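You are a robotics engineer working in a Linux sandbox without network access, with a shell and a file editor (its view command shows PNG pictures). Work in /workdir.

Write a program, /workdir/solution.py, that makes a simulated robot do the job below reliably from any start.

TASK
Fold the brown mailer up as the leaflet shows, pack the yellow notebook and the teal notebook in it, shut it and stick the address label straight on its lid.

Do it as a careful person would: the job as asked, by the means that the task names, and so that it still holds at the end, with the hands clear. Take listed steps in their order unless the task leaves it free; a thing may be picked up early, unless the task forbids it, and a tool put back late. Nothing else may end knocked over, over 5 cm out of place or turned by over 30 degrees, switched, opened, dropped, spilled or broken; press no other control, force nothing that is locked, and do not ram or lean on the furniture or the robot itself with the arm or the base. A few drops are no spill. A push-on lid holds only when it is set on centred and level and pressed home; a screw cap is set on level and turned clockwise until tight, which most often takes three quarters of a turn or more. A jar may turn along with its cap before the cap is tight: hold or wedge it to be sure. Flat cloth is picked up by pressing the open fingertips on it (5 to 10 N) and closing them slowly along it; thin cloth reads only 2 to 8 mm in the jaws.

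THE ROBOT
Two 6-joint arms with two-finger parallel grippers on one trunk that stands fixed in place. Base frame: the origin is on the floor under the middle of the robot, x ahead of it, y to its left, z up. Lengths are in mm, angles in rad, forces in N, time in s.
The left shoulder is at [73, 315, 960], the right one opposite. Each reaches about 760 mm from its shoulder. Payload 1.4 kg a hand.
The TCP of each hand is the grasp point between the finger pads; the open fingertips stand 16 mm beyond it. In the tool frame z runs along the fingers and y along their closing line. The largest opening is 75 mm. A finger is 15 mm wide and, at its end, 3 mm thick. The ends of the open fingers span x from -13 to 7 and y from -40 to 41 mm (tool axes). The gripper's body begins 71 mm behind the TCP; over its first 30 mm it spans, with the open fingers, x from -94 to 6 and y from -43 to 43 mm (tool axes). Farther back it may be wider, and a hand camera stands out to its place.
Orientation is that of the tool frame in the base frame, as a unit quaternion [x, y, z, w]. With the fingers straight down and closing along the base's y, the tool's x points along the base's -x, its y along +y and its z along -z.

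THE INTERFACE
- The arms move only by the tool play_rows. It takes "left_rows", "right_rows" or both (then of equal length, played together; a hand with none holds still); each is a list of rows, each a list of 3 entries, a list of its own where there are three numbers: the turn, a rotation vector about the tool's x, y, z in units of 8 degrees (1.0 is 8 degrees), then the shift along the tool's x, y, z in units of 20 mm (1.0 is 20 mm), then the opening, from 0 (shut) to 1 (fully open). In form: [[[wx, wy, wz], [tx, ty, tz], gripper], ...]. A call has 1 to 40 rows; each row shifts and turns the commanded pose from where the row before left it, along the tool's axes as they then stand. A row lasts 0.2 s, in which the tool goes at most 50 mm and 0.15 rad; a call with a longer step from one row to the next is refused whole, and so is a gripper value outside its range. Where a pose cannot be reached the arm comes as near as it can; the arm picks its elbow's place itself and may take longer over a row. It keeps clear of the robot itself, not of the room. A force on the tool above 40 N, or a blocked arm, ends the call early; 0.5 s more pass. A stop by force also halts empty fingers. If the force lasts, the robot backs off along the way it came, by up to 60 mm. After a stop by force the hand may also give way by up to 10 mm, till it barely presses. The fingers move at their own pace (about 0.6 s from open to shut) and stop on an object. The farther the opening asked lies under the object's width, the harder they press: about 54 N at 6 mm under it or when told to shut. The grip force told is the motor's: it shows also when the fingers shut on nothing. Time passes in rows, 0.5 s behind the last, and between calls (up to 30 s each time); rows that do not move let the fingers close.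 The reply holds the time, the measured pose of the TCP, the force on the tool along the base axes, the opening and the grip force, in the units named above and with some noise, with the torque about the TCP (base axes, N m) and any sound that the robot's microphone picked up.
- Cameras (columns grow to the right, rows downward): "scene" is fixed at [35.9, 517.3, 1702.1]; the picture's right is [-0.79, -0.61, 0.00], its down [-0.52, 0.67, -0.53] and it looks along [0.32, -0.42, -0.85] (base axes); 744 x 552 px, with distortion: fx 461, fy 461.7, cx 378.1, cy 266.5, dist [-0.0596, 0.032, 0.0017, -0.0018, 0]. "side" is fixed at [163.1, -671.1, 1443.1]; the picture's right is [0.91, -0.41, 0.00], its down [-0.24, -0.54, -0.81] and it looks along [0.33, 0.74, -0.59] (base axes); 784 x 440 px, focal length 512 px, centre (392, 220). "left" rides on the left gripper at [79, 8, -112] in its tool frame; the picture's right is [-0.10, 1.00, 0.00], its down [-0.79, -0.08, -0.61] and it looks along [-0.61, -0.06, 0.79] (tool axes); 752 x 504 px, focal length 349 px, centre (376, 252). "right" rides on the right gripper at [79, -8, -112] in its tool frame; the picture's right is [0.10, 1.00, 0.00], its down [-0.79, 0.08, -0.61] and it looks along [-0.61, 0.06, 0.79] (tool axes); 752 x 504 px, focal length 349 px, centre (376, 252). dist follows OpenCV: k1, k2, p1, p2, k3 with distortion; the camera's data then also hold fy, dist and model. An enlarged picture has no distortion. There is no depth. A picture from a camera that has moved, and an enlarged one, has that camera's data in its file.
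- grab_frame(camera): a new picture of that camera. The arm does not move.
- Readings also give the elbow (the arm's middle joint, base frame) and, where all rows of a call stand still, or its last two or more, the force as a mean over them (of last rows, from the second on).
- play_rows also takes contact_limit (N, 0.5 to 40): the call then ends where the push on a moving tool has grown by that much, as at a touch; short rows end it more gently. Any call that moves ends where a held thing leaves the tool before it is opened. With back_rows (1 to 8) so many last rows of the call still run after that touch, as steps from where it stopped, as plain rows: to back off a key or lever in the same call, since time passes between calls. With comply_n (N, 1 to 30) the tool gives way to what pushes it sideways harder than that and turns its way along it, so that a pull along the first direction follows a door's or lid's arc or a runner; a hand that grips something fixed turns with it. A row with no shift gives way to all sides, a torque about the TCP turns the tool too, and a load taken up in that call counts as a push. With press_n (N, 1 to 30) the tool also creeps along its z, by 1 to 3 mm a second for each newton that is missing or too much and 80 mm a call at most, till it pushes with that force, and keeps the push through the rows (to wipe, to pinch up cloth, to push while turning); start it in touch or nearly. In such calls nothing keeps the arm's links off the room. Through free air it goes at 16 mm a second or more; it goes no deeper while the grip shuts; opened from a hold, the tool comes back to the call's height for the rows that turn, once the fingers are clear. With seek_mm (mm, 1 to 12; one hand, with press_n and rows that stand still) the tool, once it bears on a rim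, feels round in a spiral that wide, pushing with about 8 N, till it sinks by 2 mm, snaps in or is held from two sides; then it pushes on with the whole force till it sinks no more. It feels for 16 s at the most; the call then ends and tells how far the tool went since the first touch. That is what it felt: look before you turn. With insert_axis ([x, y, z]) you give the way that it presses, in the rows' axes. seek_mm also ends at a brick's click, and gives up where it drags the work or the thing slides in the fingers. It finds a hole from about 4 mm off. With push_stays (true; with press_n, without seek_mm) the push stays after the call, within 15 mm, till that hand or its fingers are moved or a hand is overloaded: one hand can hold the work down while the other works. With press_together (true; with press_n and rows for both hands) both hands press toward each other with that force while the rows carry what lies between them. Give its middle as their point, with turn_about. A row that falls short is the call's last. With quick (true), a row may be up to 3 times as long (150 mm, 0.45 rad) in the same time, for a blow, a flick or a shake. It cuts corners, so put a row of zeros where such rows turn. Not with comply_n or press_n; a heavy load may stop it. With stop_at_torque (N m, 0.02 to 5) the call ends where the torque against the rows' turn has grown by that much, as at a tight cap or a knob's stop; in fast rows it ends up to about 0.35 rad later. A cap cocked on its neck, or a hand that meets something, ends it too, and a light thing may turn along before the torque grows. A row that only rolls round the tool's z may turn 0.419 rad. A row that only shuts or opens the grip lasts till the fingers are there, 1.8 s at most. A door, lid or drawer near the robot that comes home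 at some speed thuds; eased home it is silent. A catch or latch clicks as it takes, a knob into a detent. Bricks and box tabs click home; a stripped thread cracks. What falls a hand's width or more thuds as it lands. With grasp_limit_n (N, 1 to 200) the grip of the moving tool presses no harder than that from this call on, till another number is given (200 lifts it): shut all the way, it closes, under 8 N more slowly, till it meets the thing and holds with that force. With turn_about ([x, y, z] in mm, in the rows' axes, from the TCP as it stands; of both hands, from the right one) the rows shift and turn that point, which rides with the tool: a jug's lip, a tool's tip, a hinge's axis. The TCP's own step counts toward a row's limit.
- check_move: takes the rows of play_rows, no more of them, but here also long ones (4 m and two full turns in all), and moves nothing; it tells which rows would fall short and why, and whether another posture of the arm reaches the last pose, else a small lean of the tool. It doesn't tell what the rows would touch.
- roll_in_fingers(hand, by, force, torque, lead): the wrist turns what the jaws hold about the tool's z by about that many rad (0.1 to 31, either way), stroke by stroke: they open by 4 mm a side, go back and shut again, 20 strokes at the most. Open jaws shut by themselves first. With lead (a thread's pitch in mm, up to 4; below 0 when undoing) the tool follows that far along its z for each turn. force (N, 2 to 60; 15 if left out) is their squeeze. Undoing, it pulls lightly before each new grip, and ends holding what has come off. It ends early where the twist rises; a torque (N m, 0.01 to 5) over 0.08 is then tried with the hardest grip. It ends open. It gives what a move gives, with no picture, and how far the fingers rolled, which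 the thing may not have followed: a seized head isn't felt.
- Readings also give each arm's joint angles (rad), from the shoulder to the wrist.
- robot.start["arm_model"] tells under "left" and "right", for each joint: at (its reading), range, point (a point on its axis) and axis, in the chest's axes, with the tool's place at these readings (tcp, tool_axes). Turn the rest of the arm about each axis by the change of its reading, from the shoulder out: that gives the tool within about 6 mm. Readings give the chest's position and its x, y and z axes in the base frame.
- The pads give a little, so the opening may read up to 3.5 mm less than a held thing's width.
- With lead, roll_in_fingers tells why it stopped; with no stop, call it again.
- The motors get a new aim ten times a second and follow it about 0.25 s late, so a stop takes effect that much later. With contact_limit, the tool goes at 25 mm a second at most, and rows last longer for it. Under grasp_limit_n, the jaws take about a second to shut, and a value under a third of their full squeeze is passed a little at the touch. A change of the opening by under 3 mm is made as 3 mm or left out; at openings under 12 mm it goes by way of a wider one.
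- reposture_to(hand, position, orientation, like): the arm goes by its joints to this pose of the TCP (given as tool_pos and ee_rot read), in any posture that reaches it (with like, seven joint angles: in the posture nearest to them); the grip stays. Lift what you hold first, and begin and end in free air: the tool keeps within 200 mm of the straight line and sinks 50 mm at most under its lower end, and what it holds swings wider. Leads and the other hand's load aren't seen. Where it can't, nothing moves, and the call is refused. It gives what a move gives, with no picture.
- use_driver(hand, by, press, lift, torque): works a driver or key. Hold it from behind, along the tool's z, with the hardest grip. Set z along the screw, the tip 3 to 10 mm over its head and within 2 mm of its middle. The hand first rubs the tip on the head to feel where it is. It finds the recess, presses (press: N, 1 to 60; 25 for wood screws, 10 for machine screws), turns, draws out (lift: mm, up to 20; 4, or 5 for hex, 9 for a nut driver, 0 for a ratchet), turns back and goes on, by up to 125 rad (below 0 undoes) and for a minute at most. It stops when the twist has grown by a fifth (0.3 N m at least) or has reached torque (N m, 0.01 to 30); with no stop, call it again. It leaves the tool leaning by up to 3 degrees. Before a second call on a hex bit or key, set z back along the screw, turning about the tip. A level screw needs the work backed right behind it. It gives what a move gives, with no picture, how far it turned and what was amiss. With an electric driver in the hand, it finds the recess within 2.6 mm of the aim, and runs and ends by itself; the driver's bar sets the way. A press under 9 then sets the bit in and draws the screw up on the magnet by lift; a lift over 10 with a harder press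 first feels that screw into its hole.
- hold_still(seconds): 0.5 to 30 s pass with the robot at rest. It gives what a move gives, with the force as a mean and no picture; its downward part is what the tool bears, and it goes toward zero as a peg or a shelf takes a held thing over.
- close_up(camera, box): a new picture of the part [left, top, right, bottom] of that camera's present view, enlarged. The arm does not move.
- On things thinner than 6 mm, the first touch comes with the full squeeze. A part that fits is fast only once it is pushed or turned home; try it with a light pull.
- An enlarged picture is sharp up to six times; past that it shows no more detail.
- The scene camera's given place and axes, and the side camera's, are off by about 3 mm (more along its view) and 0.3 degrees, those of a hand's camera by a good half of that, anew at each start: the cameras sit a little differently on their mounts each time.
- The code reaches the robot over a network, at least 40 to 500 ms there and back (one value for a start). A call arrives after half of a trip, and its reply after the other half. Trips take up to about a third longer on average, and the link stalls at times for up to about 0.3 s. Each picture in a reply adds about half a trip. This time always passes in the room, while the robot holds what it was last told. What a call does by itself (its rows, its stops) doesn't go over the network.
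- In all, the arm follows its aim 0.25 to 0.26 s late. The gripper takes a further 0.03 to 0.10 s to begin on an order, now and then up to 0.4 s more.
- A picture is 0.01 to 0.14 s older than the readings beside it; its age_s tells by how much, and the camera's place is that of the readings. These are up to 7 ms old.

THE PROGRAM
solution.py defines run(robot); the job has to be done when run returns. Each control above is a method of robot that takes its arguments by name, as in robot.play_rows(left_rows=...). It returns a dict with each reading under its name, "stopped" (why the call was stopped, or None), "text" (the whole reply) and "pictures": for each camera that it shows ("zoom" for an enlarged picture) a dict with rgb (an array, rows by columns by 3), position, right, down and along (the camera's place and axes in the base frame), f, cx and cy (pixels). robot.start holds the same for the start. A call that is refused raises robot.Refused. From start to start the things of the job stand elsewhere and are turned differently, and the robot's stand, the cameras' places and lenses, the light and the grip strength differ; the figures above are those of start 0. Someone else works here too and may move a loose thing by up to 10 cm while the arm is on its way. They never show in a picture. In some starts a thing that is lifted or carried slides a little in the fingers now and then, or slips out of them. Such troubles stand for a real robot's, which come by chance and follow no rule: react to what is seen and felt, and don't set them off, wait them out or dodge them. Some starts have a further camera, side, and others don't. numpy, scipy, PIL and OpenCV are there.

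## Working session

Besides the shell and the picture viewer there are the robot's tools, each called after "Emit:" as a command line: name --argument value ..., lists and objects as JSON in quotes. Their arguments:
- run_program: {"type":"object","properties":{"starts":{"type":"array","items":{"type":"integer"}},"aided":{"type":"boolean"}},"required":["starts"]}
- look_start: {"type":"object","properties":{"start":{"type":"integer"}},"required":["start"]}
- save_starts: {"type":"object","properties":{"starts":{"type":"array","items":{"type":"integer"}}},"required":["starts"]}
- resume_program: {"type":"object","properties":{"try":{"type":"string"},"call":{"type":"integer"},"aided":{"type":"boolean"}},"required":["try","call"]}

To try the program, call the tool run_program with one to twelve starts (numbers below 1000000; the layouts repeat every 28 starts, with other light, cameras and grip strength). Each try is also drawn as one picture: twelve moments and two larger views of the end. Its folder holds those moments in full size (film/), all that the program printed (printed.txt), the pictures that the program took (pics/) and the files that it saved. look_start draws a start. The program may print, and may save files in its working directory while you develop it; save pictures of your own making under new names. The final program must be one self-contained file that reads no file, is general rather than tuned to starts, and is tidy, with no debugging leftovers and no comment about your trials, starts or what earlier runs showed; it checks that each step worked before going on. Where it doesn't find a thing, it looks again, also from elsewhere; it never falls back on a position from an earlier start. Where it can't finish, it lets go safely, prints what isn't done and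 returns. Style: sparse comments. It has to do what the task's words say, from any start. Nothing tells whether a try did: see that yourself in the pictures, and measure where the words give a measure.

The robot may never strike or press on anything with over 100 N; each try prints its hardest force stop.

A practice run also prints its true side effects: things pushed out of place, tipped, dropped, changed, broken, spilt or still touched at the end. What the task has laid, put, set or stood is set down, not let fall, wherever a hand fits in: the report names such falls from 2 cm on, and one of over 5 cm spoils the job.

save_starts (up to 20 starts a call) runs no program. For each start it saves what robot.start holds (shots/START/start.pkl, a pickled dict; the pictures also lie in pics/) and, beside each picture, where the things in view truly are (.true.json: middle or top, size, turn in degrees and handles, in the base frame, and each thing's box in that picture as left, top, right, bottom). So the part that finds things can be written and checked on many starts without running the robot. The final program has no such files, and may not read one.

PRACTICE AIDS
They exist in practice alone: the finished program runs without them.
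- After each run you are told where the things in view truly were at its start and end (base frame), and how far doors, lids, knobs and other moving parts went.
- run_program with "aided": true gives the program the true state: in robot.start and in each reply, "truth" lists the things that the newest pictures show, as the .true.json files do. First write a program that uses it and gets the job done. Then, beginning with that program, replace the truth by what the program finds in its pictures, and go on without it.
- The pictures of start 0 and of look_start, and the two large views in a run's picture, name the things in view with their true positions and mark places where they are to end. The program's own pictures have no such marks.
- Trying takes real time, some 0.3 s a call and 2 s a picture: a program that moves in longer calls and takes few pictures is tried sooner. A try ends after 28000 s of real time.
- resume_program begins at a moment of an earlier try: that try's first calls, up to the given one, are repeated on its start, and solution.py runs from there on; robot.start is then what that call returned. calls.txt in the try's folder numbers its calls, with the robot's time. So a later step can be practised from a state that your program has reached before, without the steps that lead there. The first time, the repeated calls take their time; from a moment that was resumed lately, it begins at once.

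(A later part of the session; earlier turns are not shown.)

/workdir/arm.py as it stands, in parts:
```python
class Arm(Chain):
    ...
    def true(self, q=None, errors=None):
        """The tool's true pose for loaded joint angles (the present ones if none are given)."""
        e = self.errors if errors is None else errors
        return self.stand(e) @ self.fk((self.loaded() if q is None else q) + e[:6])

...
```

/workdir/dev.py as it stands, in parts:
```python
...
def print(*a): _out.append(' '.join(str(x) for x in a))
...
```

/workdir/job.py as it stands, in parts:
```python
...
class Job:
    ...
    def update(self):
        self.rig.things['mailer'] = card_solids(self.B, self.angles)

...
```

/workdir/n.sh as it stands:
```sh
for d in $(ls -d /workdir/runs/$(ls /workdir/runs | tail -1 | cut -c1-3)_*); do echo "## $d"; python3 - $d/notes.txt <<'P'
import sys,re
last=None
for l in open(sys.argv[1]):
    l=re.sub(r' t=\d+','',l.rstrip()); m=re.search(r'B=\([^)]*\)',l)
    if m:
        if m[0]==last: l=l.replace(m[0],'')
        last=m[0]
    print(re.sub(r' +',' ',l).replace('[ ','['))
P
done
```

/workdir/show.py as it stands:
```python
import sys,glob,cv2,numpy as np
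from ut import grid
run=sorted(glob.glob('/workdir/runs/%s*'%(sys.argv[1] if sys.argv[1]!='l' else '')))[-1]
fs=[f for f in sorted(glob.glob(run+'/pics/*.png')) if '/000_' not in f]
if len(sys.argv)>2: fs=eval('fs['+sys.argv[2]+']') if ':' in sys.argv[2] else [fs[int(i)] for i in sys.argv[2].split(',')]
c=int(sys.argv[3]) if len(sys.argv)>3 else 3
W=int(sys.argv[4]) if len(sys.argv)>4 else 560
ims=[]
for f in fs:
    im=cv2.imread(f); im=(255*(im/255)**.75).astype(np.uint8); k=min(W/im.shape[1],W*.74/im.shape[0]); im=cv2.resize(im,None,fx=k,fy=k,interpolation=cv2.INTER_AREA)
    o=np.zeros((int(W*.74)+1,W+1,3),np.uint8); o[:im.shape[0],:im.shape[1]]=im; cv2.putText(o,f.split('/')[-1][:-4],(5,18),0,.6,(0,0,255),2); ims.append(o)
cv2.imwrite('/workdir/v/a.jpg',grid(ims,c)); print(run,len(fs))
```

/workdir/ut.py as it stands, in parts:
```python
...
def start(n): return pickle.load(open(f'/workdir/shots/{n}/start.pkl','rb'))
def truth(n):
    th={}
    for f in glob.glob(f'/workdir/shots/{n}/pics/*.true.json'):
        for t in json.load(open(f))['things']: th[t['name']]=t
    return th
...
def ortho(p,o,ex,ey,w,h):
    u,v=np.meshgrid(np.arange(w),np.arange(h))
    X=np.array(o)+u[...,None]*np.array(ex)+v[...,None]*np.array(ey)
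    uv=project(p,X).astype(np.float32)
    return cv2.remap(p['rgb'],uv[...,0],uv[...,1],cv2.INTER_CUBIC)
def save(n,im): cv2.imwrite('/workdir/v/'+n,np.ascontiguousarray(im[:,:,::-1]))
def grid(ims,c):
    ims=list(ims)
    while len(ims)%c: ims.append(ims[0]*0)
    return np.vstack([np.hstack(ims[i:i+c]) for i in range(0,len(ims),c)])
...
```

```bash
cd /workdir && sh n.sh
```

```text
## /workdir/runs/062_start19
== fold_tuck
resync right [-2.3 -0.9 -4.3]
gripped #363 B=(399.6,0.3,-89.4) |r e=[-0.7 1.5 -3.2] F=[0.6 -0.2 1. ] w=2
twisted #364 lid=-3 back=87 tuck=87 |r e=[1.1 2.3 1.9] F=[-0.3 0.5 -0.6] w=2
resync left [1.7 -0.6 1.4]
done 44s #373 B=(399.5,0.2,-89.2) lid=4 back=90 tuck=47
== nip_tuck
arc #375 lid=12 tuck=112 |r e=[-1.5 -9.8 -8.5] F=[0.9 0.5 -4.8] w=38
arc #376 lid=8 tuck=144 |r e=[-2.1 -7.6 -2.9] F=[-0.2 1.3 -4.8] w=22
wiped #377 B=(402.6,1.9,-89.5) lid=4 tuck=155 |r e=[-7.1 4.1 13.8] F=[-0.5 0.8 -4.4] w=22
nipped #379 B=(410.5,1.2,-88.7) lid=12 tuck=172 |r e=[-5.1 -4.2 7.4] F=[-0.5 1.5 -3.3] w=6
done 45s #384 B=(409.6,0.7,-88.9) lid=5 tuck=104
== again
done 1s #385 
== shut
lid 19 #388 B=(409.4,-0.3,-89.1) lid=12 back=92 tuck=119 |r e=[3.9 7.6 -6.6] F=[-0. -1.2 -2.2] w=28
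lid 34 #389 lid=24 tuck=121 |r e=[2.5 13.9 0.5] F=[-0.6 -1.7 -3.2] w=28
lid 48 #390 lid=41 tuck=119 |r e=[1. 9.9 1.6] F=[-0.4 -1.4 -3. ] w=28
lid 63 #391 lid=63 tuck=114 |r e=[0.8 2.8 -4.4] F=[0.3 -0.5 -1.6] w=28
lid 77 #392 lid=78 tuck=103 |r e=[0.2 5.2 -2.5] F=[0.2 -0.9 -1.4] w=32
lid 92 #393 lid=91 front=89 |r e=[0.2 6.7 0.7] F=[-0.5 -0.8 -3.6] w=38
press 6 #396 |r e=[0.8 6.6 0.4] F=[-0.4 -1.1 -5.6] w=38
press 12 #397 |r e=[1.4 6.7 -0.5] F=[-0.5 -1.2 -10.8] w=38
off #399 B=(409.5,-0.3,-89.1) lid=90 |r e=[-1.9 2.5 -1.9] F=[0.3 -0.5 1. ] w=38
later #403 B=(409.5,-0.4,-89.1)
done 63s #404 
== fake_label
done 1s #405 
== take_label
fit right [49.3 -30.5 35.3] 8.9
gripped L[282. -278. 846.] yaw-113.0 tilt0 #410 B=(409.4,-0.3,-89.1) |r e=[2. 2.7 15.6] F=[8.5 2.9 -10.3] w=0
peel L[281. -277. 846.] yaw-112.0 tilt0 #413 |r e=[1.5 3.6 4. ] F=[0.5 -0.5 -2.2] w=0
peel L[268. -268. 852.] yaw-112.0 tilt20 #415 |r e=[-2.8 0.7 -1.6] F=[2.5 0.5 -1.6] w=0
peel L[256. -263. 865.] yaw-112.0 tilt42 #417 |r e=[-1.9 0.9 -2.2] F=[1.2 0. -0.4] w=0
peel L[247. -260. 885.] yaw-112.0 tilt53 #419 B=(409.5,-0.3,-89.1) |r e=[-2. 1.1 -1.4] F=[1.4 0.1 -0.6] w=0
done 30s #421 
== stick_label
above L[423. 3. 875.] yaw-88.0 tilt40 #422 B=(409.5,-0.4,-89.0) |r e=[-1.4 1.5 0.1] F=[-0.5 1.5 -0.9] w=0
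down 50 L[422. 4. 841.] yaw-88.0 tilt41 #427 |r e=[-1.6 1.6 1.8] F=[-0.2 1.3 -1.2] w=0
down 35 L[418. 5. 834.] yaw-88.0 tilt26 #429 lid=72 |r e=[-3.1 2.9 2. ] F=[0.5 0.2 -0.9] w=0
down 20 L[416. 5. 827.] yaw-88.0 tilt10 #431 lid=79 |r e=[-3.2 4.4 4.5] F=[0.3 0.1 -1. ] w=0
down 5 L[414. 5. 820.] yaw-88.0 tilt1 #433 B=(409.2,-0.4,-89.1) lid=87 |r e=[-2.5 5.1 7.4] F=[0.5 -0.6 -1.4] w=0
fit left [-2.2 24.7 -28.5 18.3 331.9] 20.0
held L[413. 3. 820.] yaw-87.0 tilt1 #437 B=(408.4,-1.9,-88.6) |r e=[-1.2 4.1 7.1] F=[0.1 -0. -1.2] w=0 |l e=[-4.1 -2.9 -1.8] F=[-0.3 0.4 -4.5] w=0
back -10 L[411. 3. 814.] yaw-88.0 tilt1 #441 B=(407.6,-1.9,-88.8) |r e=[-3.6 4.4 4. ] F=[0.1 0.5 -1.2] w=15
back -20 L[411. 3. 811.] yaw-88.0 tilt0 #442 lid=88 |r e=[-2.5 4.4 3.5] F=[0.3 -0.1 -1.1] w=15
back -35 L[411. 3. 810.] yaw-88.0 tilt1 #443 lid=90 |r e=[-2.1 5. 0. ] F=[-0.4 0. -0.7] w=15
wipe 0 L[410. 3. 809.] yaw-88.0 tilt3 #447 lid=91 |l e=[-3.1 12.5 -2.8] F=[-0. -1.8 -4.1] w=0
wipe -20 L[402. 1. 809.] yaw-87.0 tilt3 #448 B=(399.1,-3.4,-88.9) |l e=[-2. 12.6 -3.3] F=[-0.1 -1.8 -3.5] w=0
wipe -38 L[391. 1. 809.] yaw-84.0 tilt3 #449 B=(388.4,-4.3,-85.1) |l e=[-1.9 9.5 -3.8] F=[0.2 -1.2 -3.8] w=0
end {'name': 'address label', 'centre': [391.0, 1.0, 810.0], 'size': [60.0, 85.0, 0.0], 'yaw': -84.0, 'tilt': 2, 'foot_top_z': [808.0, 811.0]} #453 B=(388.5,-4.4,-85.0)
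done 120s #454 
```

```bash
cd /workdir
cp job.py old/job_062.py; ls runs/062_start19/pics/*.png | wc -l; python show.py 062 -24: 6 300; grep -n -i "click\|heard\|sound\|stop" runs/062_start19/notes.txt
```

```text
30
/workdir/runs/062_start19 24
```

View /workdir/v/a.jpg

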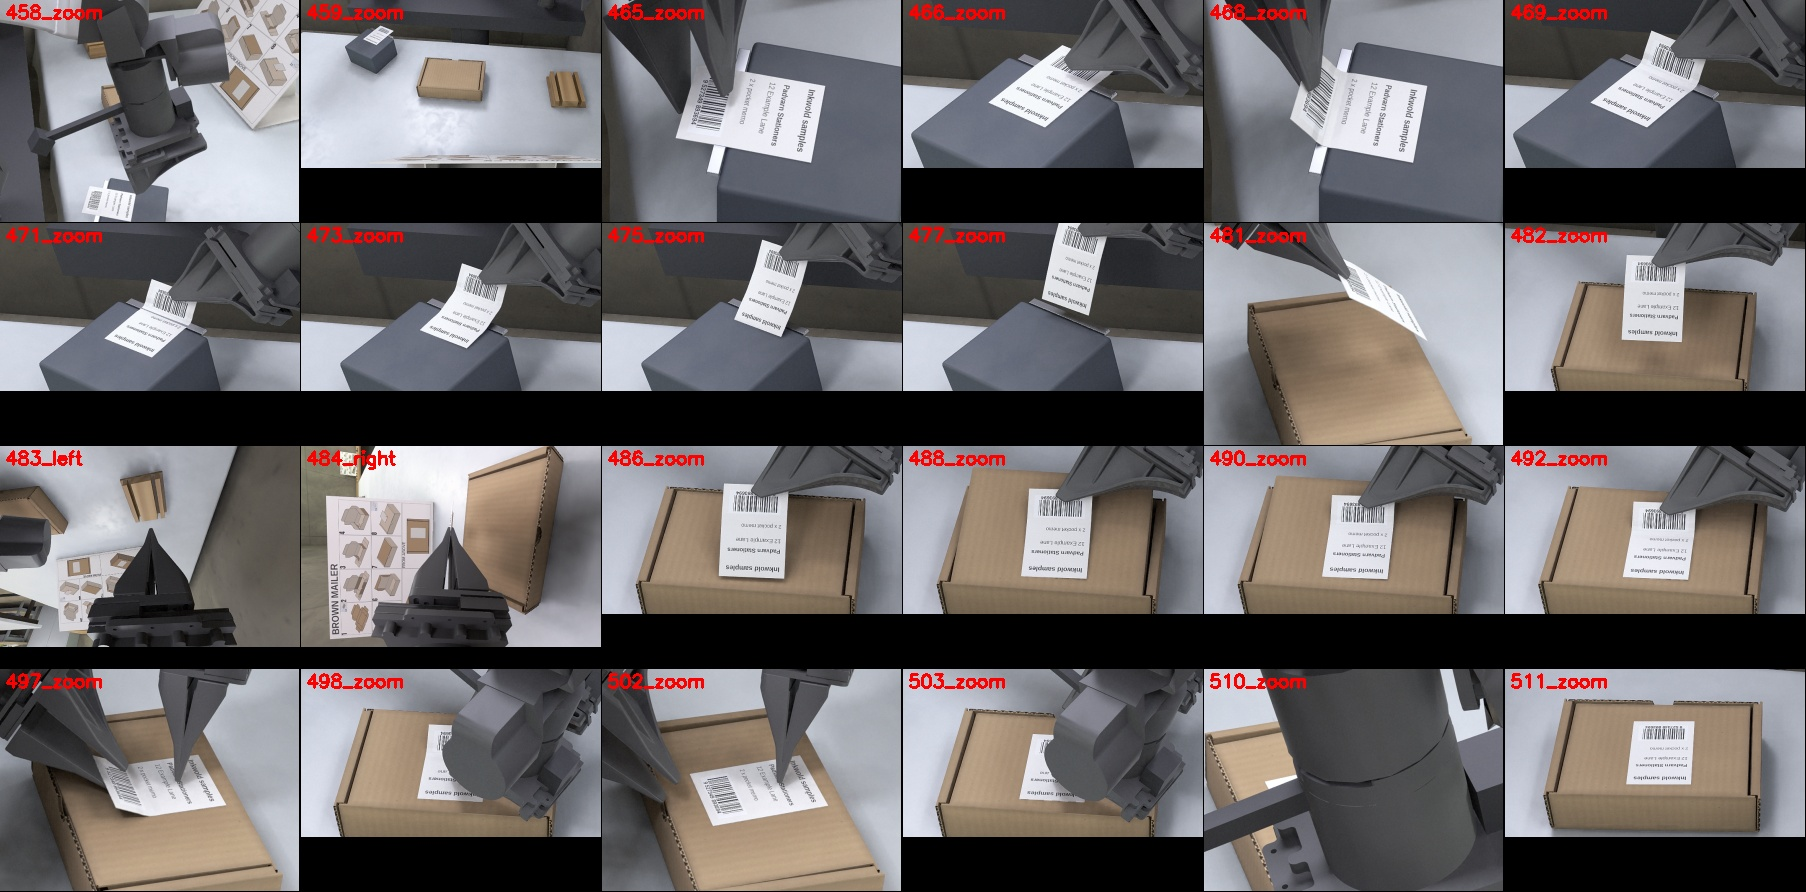

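```bash
cd /workdir && cat ut.py core.py model.py show.py; ls shots/0 shots/0/pics; python - <<'E'
import json
for t in json.load(open('shots/0/pics/000_scene.true.json'))['things'] if isinstance(json.load(open('shots/0/pics/000_scene.true.json')),dict) else json.load(open('shots/0/pics/000_scene.true.json')): print({k:v for k,v in t.items() if k in('name','centre','size','yaw')})
E
```

```text
import json,glob,pickle,numpy as np,cv2
np.set_printoptions(precision=1,suppress=True,linewidth=200)
def loadpic(path):
    p=json.load(open(path[:-4]+'.json'))
    p={k:(np.array(v,float) if isinstance(v,list) else v) for k,v in p.items()}
    p['rgb']=cv2.imread(path)[:,:,::-1].copy()
    return p
def start(n): return pickle.load(open(f'/workdir/shots/{n}/start.pkl','rb'))
def truth(n):
    th={}
    for f in glob.glob(f'/workdir/shots/{n}/pics/*.true.json'):
        for t in json.load(open(f))['things']: th[t['name']]=t
    return th
def project(p,X):
    X=np.asarray(X,float)-p['position']
    z=X@p['along']; x=X@p['right']/z; y=X@p['down']/z
    if 'dist' in p:
        k1,k2,p1,p2,k3=p['dist']; r2=x*x+y*y; g=1+k1*r2+k2*r2*r2+k3*r2**3
        x,y=x*g+2*p1*x*y+p2*(r2+2*x*x), y*g+p1*(r2+2*y*y)+2*p2*x*y
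    uv=np.stack([p['f']*x+p['cx'],p.get('fy',p['f'])*y+p['cy']],-1)
    uv[z<=0]=-1e4
    return uv
def ortho(p,o,ex,ey,w,h):
    u,v=np.meshgrid(np.arange(w),np.arange(h))
    X=np.array(o)+u[...,None]*np.array(ex)+v[...,None]*np.array(ey)
    uv=project(p,X).astype(np.float32)
    return cv2.remap(p['rgb'],uv[...,0],uv[...,1],cv2.INTER_CUBIC)
def save(n,im): cv2.imwrite('/workdir/v/'+n,np.ascontiguousarray(im[:,:,::-1]))
def grid(ims,c):
    ims=list(ims)
    while len(ims)%c: ims.append(ims[0]*0)
    return np.vstack([np.hstack(ims[i:i+c]) for i in range(0,len(ims),c)])
def plot(xs,ys,cols=None,title='',size=(330,250),line=False):
    im=np.full((size[1],size[0],3),255,np.uint8); xs=np.asarray(xs,float); ys=np.asarray(ys,float)
    x0,x1,y0,y1=xs.min(),xs.max()+1e-9,ys.min(),ys.max()+1e-9
    pts=np.c_[45+(xs-x0)/(x1-x0)*(size[0]-55),size[1]-25-(ys-y0)/(y1-y0)*(size[1]-50)].astype(int)
    for i,p in enumerate(pts): cv2.circle(im,p,3,(0,0,0) if cols is None else ((255,0,0) if cols[i]>0 else (0,0,255)),-1)
    if line: cv2.polylines(im,[pts],False,(100,100,100))
    for t,p in ((title,(60,14)),('%.2f'%y1,(0,28)),('%.2f'%y0,(0,size[1]-22)),('%.2f'%x0,(40,size[1]-5)),('%.2f'%x1,(size[0]-45,size[1]-5))): cv2.putText(im,t,p,0,.45,(0,0,0))
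    return im
import re

import numpy as np
import cv2
from scipy.spatial import ConvexHull
from scipy.spatial.transform import Rotation as Rot

np.set_printoptions(precision=1, suppress=True, linewidth=200)
HANDS = ('left', 'right')
X, Y, Z = np.eye(3)
TIP = np.array([0, 0, 16.])


def unit(v):
    v = np.asarray(v, float)
    return v / np.linalg.norm(v)


def rot(v):
    return cv2.Rodrigues(np.asarray(v, float))[0]


def rotvec(R):
    return Rot.from_matrix(R).as_rotvec()


def pose(R=None, p=None):
    T = np.eye(4)
    if R is not None:
        T[:3, :3] = R
    if p is not None:
        T[:3, 3] = p
    return T


def inv(T):
    return pose(T[:3, :3].T, -T[:3, :3].T @ T[:3, 3])


def apply(T, P):
    return np.asarray(P, float) @ T[:3, :3].T + T[:3, 3]


def hinge(point, axis, angle):
    R = rot(np.asarray(axis, float) * angle)
    return pose(R, point - R @ point)


def aim(z, x):
    """Tool orientation with the fingers along z and the camera side toward x."""
    z = unit(z)
    x = unit(x - np.dot(x, z) * z)
    return np.column_stack([x, np.cross(z, x), z])


def blend(A, B, s):
    return pose(A[:3, :3] @ rot(s * rotvec(A[:3, :3].T @ B[:3, :3])), A[:3, 3] + s * (B[:3, 3] - A[:3, 3]))


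def wrap(a):
    return (a + np.pi) % (2 * np.pi) - np.pi


class Chain:
    """Kinematics of one arm; joint vectors have six entries."""
    REST = np.array([0, 0, np.pi / 2, np.pi / 2, np.pi / 2, 0])
    LO = np.array([-2.583, -1.536, 0.035, -1.536, 0.035, -2.059])
    HI = np.array([3.019, 2.059, 3.054, 1.536, 3.107, 2.059])

    def __init__(self, hand):
        s = self.s = 1 if hand == 'left' else -1
        self.base = np.array([60., 300 * s, 960])
        self.points = self.base + np.array([[0, 0, 0], [20, 0, 0], [20, 0, 264], [265, 0, 324], [265, 0, 250], [265, 0, 250.]])
        self.axes = np.array([-s * Z, Y, Y, Y, s * X, s * Z])
        self.tool = pose(np.diag([-1., 1, -1]), self.base + [221, 0, 83.7])

    def links(self, q):
        T, out = np.eye(4), []
        for p, a, d in zip(self.points, self.axes, q - self.REST):
            T = T @ hinge(p, a, d)
            out.append(T)
        return out

    def fk(self, q):
        return self.links(q)[-1] @ self.tool

    def ik(self, T):
        x, z = T[:3, 0], T[:3, 2]
        w = T[:3, 3] - 166.3 * z - 44 * x - self.base
        az = np.arctan2(w[1], w[0])
        e, n = np.array([np.cos(az), np.sin(az), 0]), np.array([-np.sin(az), np.cos(az), 0])
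        pitch = np.arctan2(-z @ e, -z[2])
        side = np.arcsin(np.clip(z @ n, -1, 1))
        r, h = w @ e + 74 * np.sin(pitch) - 20, w[2] + 74 * np.cos(pitch)
        a, b, d = 264., np.hypot(245, 60), np.hypot(r, h)
        bend = np.arccos(np.clip((d * d - a * a - b * b) / (2 * a * b), -1, 1))
        q2 = np.arctan2(r, h) - np.arctan2(b * np.sin(bend), a + b * np.cos(bend))
        q3 = bend + np.arctan2(60, 245)
        q = np.array([-self.s * az, q2, q3, wrap(pitch + np.pi - q2 - q3), np.pi / 2 + self.s * side, 0])
        R = self.fk(q)[:3, :3]
        q[5] = -self.s * np.arctan2(x @ R[:, 1], x @ R[:, 0])
        return q, d - (a + b)

    def margin(self, T):
        """Least distance to a joint's end in rad; negative where the pose is out of reach."""
        q, over = self.ik(T)
        return min(np.min(q - self.LO), np.min(self.HI - q), -over / 100)


def _mirror(pts):
    return [(-x, y) for x, y in pts[::-1]]


def _panels():
    """name: (parent, a point of the crease, its axis, outline), in the flat blank's frame; z = 0 is mid card."""
    arc = [(82.5 - 22 + 22 * np.cos(a), 253 + 22 * np.sin(a)) for a in np.linspace(0, np.pi / 2, 5)]
    notch = [(11 * np.cos(a), -110.5 + 11 * np.sin(a)) for a in np.linspace(np.pi, 0, 7)]
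    P = {'floor': (None, None, None, [(-98.2, -62.5), (98.2, -62.5), (98.2, 62.5), (-98.2, 62.5)]),
         'front': ('floor', (0, -62.5), -X, [(-95, -110.5)] + notch + [(95, -110.5), (95, -62.5), (-95, -62.5)]),
         'back': ('floor', (0, 62.5), X, [(-95, 62.5), (95, 62.5), (95, 110.5), (-95, 110.5)]),
         'lid': ('back', (0, 110.5), X, [(-87.3, 110.5), (87.3, 110.5), (87.3, 232), (-87.3, 232)]),
         'tuck': ('lid', (0, 232), X, [(-82.5, 232), (82.5, 232)] + arc + _mirror(arc))}
    ear = [(95, 65.7), (149.5, 65.7), (153.5, 69.7), (153.5, 93), (128.5, 106.5), (95, 109)]
    side = {'fear': ('front', 95, [(x, -y) for x, y in ear[::-1]]),
            'bear': ('back', 95, ear),
            'outer': ('floor', 98.2, [(98.2, -64), (146.2, -64), (146.2, 64), (98.2, 64)]),
            'top': ('outer', 146.2, [(146.2, -60), (153, -60), (153, 60), (146.2, 60)]),
            'inner': ('top', 153, [(153, -59.7), (199.2, -57), (199.2, 57), (153, 59.7)]),
            'wing': ('lid', 87.3, [(87.3, 113), (94, 114.5), (101, 119.5), (110, 131), (119, 146.5), (126.4, 165),
                                   (126.4, 212), (87.3, 225.5)])}
    for s, tag in ((1, 'R'), (-1, 'L')):
        for name, (parent, x, pts) in side.items():
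            P[name + tag] = (parent + tag if parent in side else parent, (s * x, 0), -s * Y, pts if s > 0 else _mirror(pts))
    return {k: (a, b and np.array([*b, 0.]), c, np.array([(x, y, 0.) for x, y in d])) for k, (a, b, c, d) in P.items()}


PANELS = _panels()


def panel_poses(B, angles):
    out = {}
    for name, (parent, point, axis, _) in PANELS.items():
        out[name] = B if parent is None else out[parent] @ hinge(point, axis, np.radians(angles.get(name, 0)))
    return out
import sys,glob,cv2,numpy as np
from ut import grid
run=sorted(glob.glob('/workdir/runs/%s*'%(sys.argv[1] if sys.argv[1]!='l' else '')))[-1]
fs=[f for f in sorted(glob.glob(run+'/pics/*.png')) if '/000_' not in f]
if len(sys.argv)>2: fs=eval('fs['+sys.argv[2]+']') if ':' in sys.argv[2] else [fs[int(i)] for i in sys.argv[2].split(',')]
c=int(sys.argv[3]) if len(sys.argv)>3 else 3
W=int(sys.argv[4]) if len(sys.argv)>4 else 560
ims=[]
for f in fs:
    im=cv2.imread(f); im=(255*(im/255)**.75).astype(np.uint8); k=min(W/im.shape[1],W*.74/im.shape[0]); im=cv2.resize(im,None,fx=k,fy=k,interpolation=cv2.INTER_AREA)
    o=np.zeros((int(W*.74)+1,W+1,3),np.uint8); o[:im.shape[0],:im.shape[1]]=im; cv2.putText(o,f.split('/')[-1][:-4],(5,18),0,.6,(0,0,255),2); ims.append(o)
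cv2.imwrite('/workdir/v/a.jpg',grid(ims,c)); print(run,len(fs))
shots/0:
pics
start.pkl

shots/0/pics:
000_left.json
000_left.png
000_left.true.json
000_right.json
000_right.png
000_right.true.json
000_scene.json
000_scene.png
000_scene.true.json
000_side.json
000_side.png
000_side.true.json
{'name': 'brown mailer', 'centre': [456.0, 115.0, 761.0], 'size': [196.0, 125.0, 3.0], 'yaw': -112.0}
{'name': 'yellow notebook', 'centre': [471.0, 447.0, 815.0], 'size': [94.0, 146.0, 7.0], 'yaw': 0.0}
{'name': 'brown mailer inside', 'size': [152.0, 98.0], 'yaw': -112.0}
{'name': 'teal notebook', 'centre': [454.0, 394.0, 815.0], 'size': [94.0, 146.0, 7.0], 'yaw': 0.0}
{'name': 'address label', 'centre': [429.0, -273.0, 835.0], 'size': [60.0, 85.0, 0.0], 'yaw': -84.0}
{'name': 'brown mailer right front ear', 'centre': [331.0, 34.0, 761.0]}
{'name': 'brown mailer right inner wall', 'centre': [389.0, -49.0, 761.0]}
{'name': 'brown mailer right wall top', 'centre': [399.0, -24.0, 761.0]}
{'name': 'brown mailer right outer wall', 'centre': [409.0, 2.0, 761.0]}
{'name': 'brown mailer front wall', 'centre': [376.0, 148.0, 761.0]}
{'name': 'brown mailer right back ear', 'centre': [489.0, -30.0, 761.0]}
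{'name': 'sample holder', 'centre': [463.0, 421.0, 776.0], 'size': [104.0, 120.0, 33.0], 'yaw': -107.0}
{'name': 'brown mailer back wall', 'centre': [536.0, 83.0, 761.0]}
{'name': 'label feeder', 'centre': [469.0, -269.0, 797.0], 'size': [120.0, 118.0, 75.0], 'yaw': -84.0}
{'name': 'brown mailer right lid wing', 'centre': [578.0, -47.0, 761.0]}
{'name': 'brown mailer left front ear', 'centre': [423.0, 261.0, 761.0]}
```

```bash
cd /workdir && cat > q.py <<'E'
from ut import *
ims=[]
for n in range(28):
    p=start(n)['pictures']['scene']
    im=cv2.resize(p['rgb'],(300,int(300*p['rgb'].shape[0]/p['rgb'].shape[1])),interpolation=cv2.INTER_AREA)
    o=np.zeros((226,300,3),np.uint8); o[:im.shape[0]]=im[:226]
    cv2.putText(o,f"{n}{'s' if 'side' in start(n)['pictures'] else ''}",(3,18),0,.6,(255,0,0),2); ims.append(o)
    print(n,np.round(p['position']),round(p['f']),p['rgb'].shape[:2],np.round(start(n)['pictures']['side']['position']) if 'side' in start(n)['pictures'] else '')
save('a.jpg',grid(ims,6))
E
python q.py
```

```text
0 [  36.  517. 1702.] 461 (552, 744) [ 163. -671. 1443.]
1 [ 484. -744. 1602.] 589 (552, 744) [  443. -1512.  1829.]
2 [ 487. -899. 1525.] 599 (552, 744) [   94. -1071.  2321.]
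3 [1148.  252. 1494.] 660 (552, 744) [ 221. -826. 1569.]
4 [1405.  352. 1642.] 707 (552, 744) [ -167. -1295.  1863.]
5 [1037. -318. 1687.] 550 (552, 744) [ 203. -481. 1687.]
6 [1174.   35. 1500.] 634 (552, 744) [-388. -652. 1705.]
7 [1065. -408. 1423.] 611 (552, 744) [ -179. -1001.  1307.]
8 [ 436. -649. 1486.] 579 (552, 744) [1222.  370. 1486.]
9 [1318.  339. 1460.] 628 (552, 744) [ -90. -438. 1577.]
10 [ 481. -665. 1410.] 583 (552, 744) [   11. -1284.  1785.]
11 [1229. -136. 1430.] 600 (552, 744) [ -490. -1029.  1815.]
12 [ 895. -589. 1602.] 597 (552, 744) [ 133. -662. 1602.]
13 [ 383. -797. 1538.] 537 (552, 744) [1064. -458. 1538.]
14 [1017. -221. 1681.] 616 (552, 744) [  87. -626. 1953.]
15 [ 564. -786. 1383.] 595 (552, 744) [  111. -1397.  1764.]
16 [1204.  166. 1461.] 692 (552, 744) [ 166.  -20. 1822.]
17 [1223.   85. 1495.] 621 (552, 744) [ 115. -869. 1706.]
18 [ 253. -586. 1530.] 547 (552, 744) [   83. -1283.  1807.]
19 [ 168. -730. 1435.] 648 (552, 744) [1051.  157. 1531.]
20 [ 348. -769. 1554.] 559 (552, 744) [1217. -307. 1554.]
21 [ 843.  341. 1618.] 610 (552, 744) [ 198. -993. 1536.]
22 [ 491. -503. 1637.] 504 (552, 744) [1127.   -6. 1558.]
23 [   62. -1075.  1649.] 707 (552, 744) [ 517. -633. 1735.]
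24 [1137.  145. 1357.] 568 (552, 744) [ 116. -618. 1144.]
25 [  -7. -447. 1662.] 610 (552, 744) [ 764. -748. 1426.]
26 [1153.  -26. 1548.] 567 (552, 744) [ 289.   79. 1820.]
27 [ 137. -767. 1463.] 558 (552, 744) [ 933. -646. 1463.]
```

View /workdir/v/a.jpg

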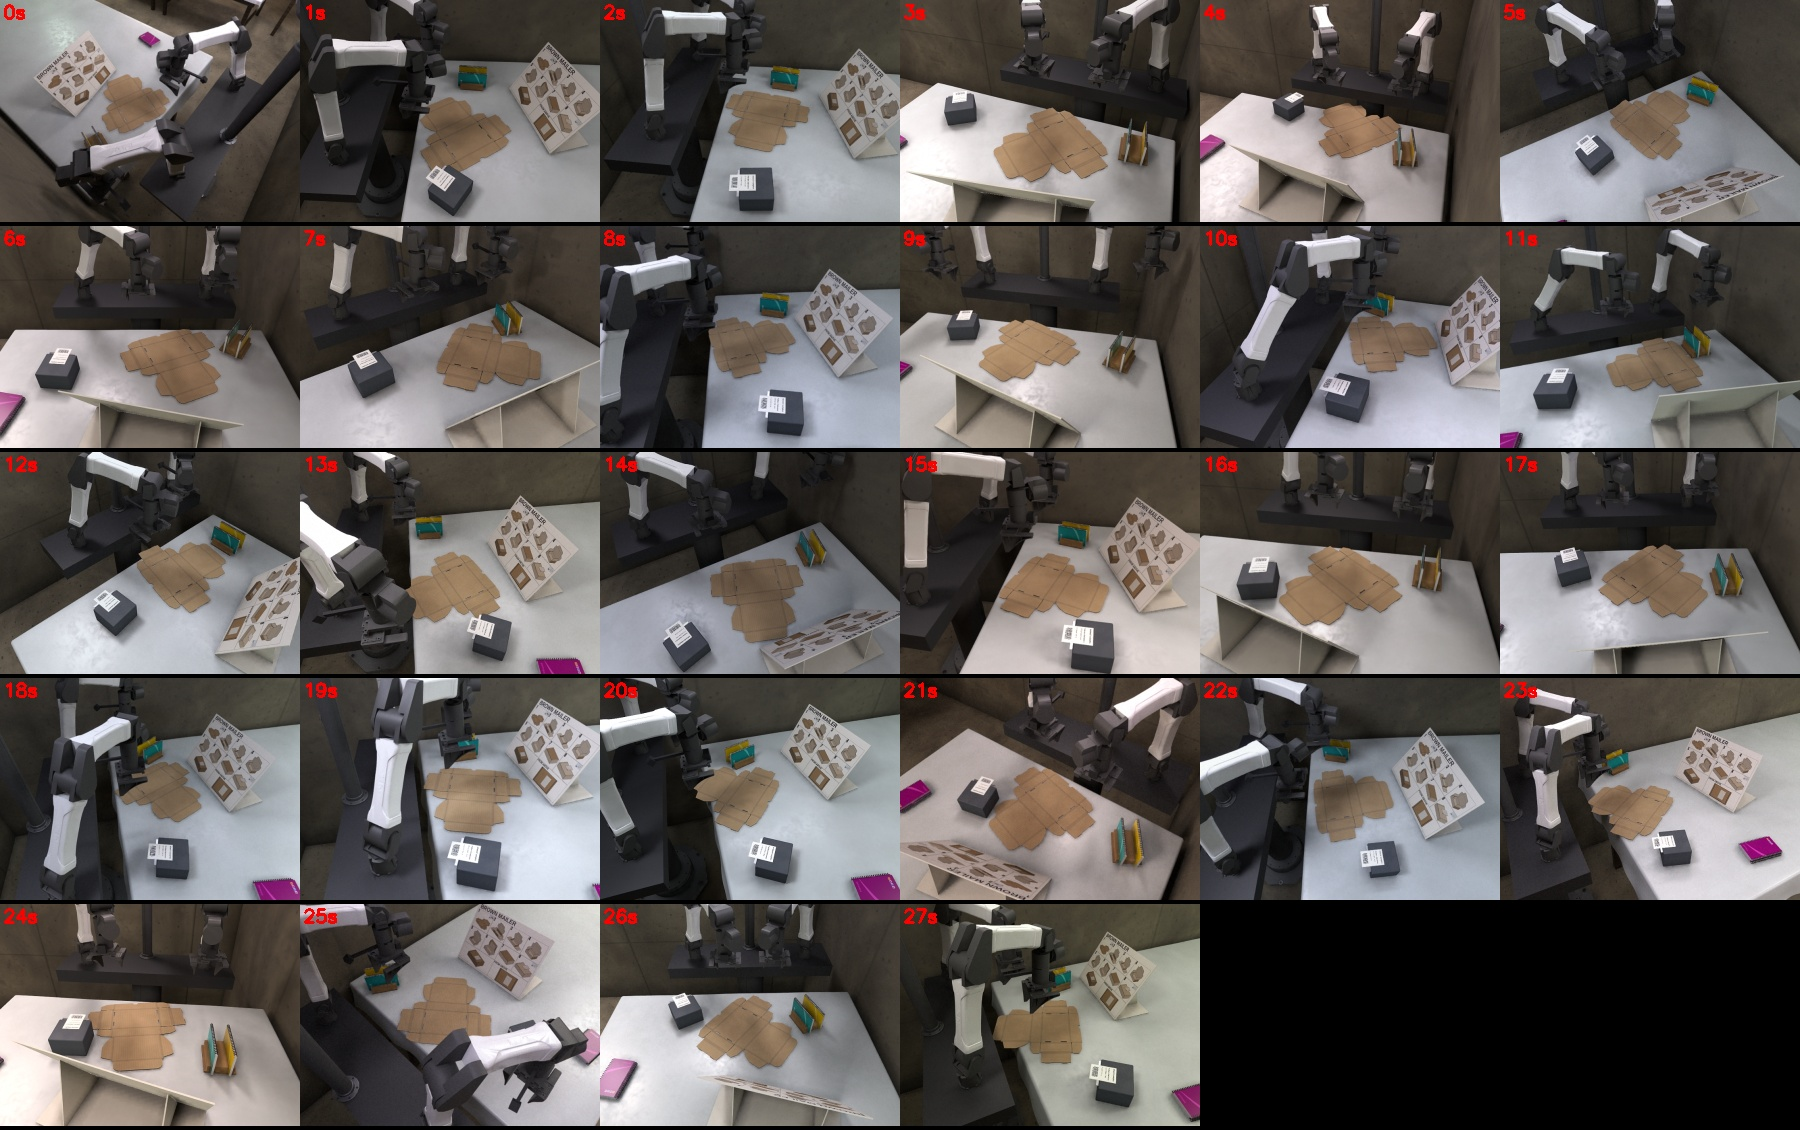

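```bash
cd /workdir && cat > q.py <<'E'
from ut import *
import collections
names=collections.Counter()
ims=[]
for n in range(28):
    T=truth(n); names.update(k for k in T if not k.startswith('brown mailer '))
    P=start(n)['pictures']
    o=[ortho(P[c],[1000,700,760],[0,-5,0],[-5,0,0],280,180).astype(float) for c in ('scene','side')]
    w=[(a.sum(2,keepdims=True)>0)*1. for a in o]
    im=((o[0]+o[1])/np.maximum(w[0]+w[1],1)).astype(np.uint8).copy()
    for x in (200,300,400,600): cv2.line(im,(0,(1000-x)//5),(12,(1000-x)//5),(255,255,0))
    cv2.line(im,(140,172),(140,180),(255,255,0))
    cv2.putText(im,f"{n}",(3,18),0,.6,(255,0,0),2); ims.append(im)
print(names)
for n in range(28):
    T=truth(n); print(n,[(k[:9],[int(v) for v in T[k]['centre'][:2]],T[k].get('yaw')) for k in T if not k.startswith('brown mailer') and 'centre' in T[k] and 'notebook' not in k and 'address' not in k])
save('a.jpg',grid(ims,6))
E
python q.py
```

```text
Counter({'brown mailer': 28, 'yellow notebook': 28, 'teal notebook': 28, 'address label': 28, 'sample holder': 21, 'label feeder': 8})
0 [('sample ho', [463, 421], -107.0), ('label fee', [469, -269], -84.0)]
1 [('label fee', [464, -372], -124.0)]
2 [('sample ho', [554, 224], -99.0)]
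3 [('sample ho', [383, 267], -85.0)]
4 [('sample ho', [479, 285], -76.0)]
5 [('sample ho', [474, 326], -58.0)]
6 [('sample ho', [335, 403], -125.0)]
7 [('sample ho', [423, 334], -110.0), ('label fee', [403, -299], -87.0)]
8 []
9 [('label fee', [442, -272], -74.0), ('sample ho', [490, 445], -110.0)]
10 [('sample ho', [319, 449], -112.0)]
11 [('sample ho', [360, 402], -90.0)]
12 []
13 [('sample ho', [423, 225], -95.0)]
14 [('sample ho', [470, 371], -102.0)]
15 []
16 [('sample ho', [391, 327], -96.0)]
17 [('label fee', [461, -221], -68.0), ('sample ho', [536, 396], -90.0)]
18 [('sample ho', [485, 449], -58.0), ('label fee', [413, -218], -108.0)]
19 [('sample ho', [403, 358], -85.0)]
20 []
21 [('sample ho', [371, 343], -61.0)]
22 [('sample ho', [458, 329], -105.0)]
23 [('sample ho', [537, 302], -74.0)]
24 []
25 [('sample ho', [369, 373], -123.0), ('label fee', [556, -317], -118.0)]
26 [('label fee', [417, -305], -61.0), ('sample ho', [461, 244], -67.0)]
27 []
```

View /workdir/v/a.jpg

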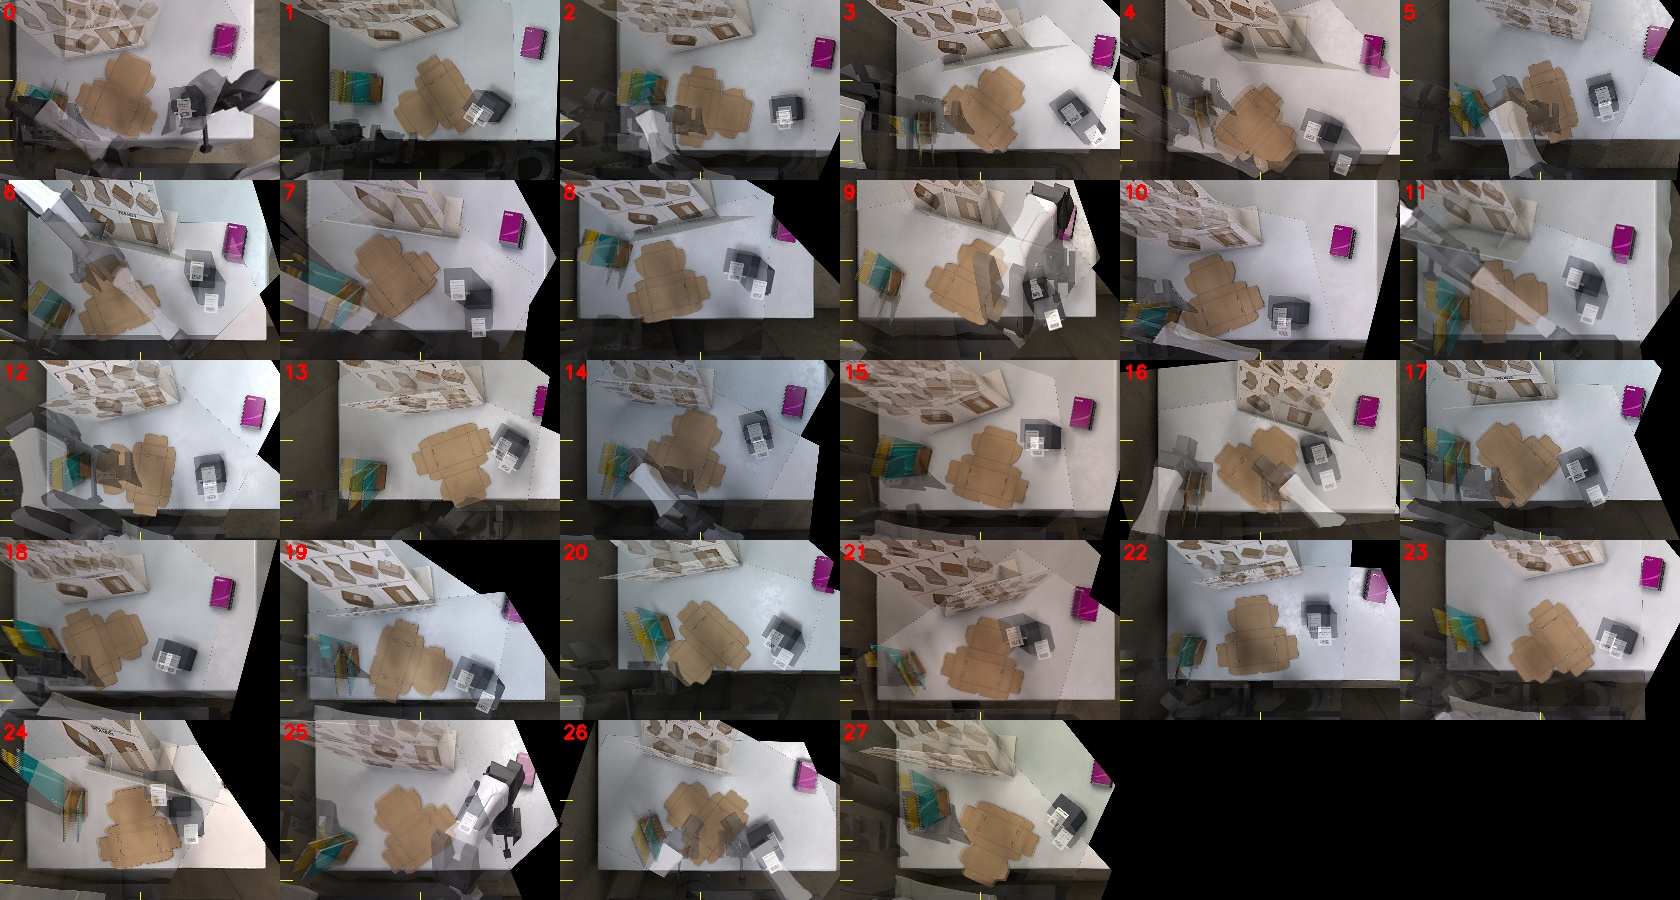

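```bash
cd /workdir
for r in runs/0[3-6]*; do echo $r $(ls $r/pics/*.png 2>/dev/null | wc -l) $(ls $r/shots.pkl 2>/dev/null | wc -l); done | tr '\n' ';'; python show.py 052 -12: 3 600
```

```text
runs/030_start15 6 1;runs/031_start15 8 1;runs/032_start15 8 1;runs/033_start15 0 1;runs/034_start15 4 1;runs/035_start15 4 1;runs/036_start15 4 1;runs/037_start15 4 1;runs/038_start15 4 1;runs/039_start12 30 1;runs/039_start19 30 1;runs/040_start19 8 1;runs/041_start19 5 1;runs/042_start19 8 1;runs/043_start19 12 1;runs/044_start19 0 1;runs/045_start19 34 1;runs/046_start19 0 1;runs/047_start19 6 1;runs/048_start19 0 1;runs/049_start19 20 1;runs/050_start19 12 1;runs/051_start19 6 1;runs/052_start19 24 1;runs/053_start19 14 1;runs/054_start19 14 1;runs/055_start19 6 1;runs/056_start19 2 1;runs/057_start19 22 1;runs/058_start19 16 1;runs/059_start19 8 1;runs/060_start19 12 1;runs/061_start19 4 1;runs/062_start19 30 1;/workdir/runs/052_start19 12
```

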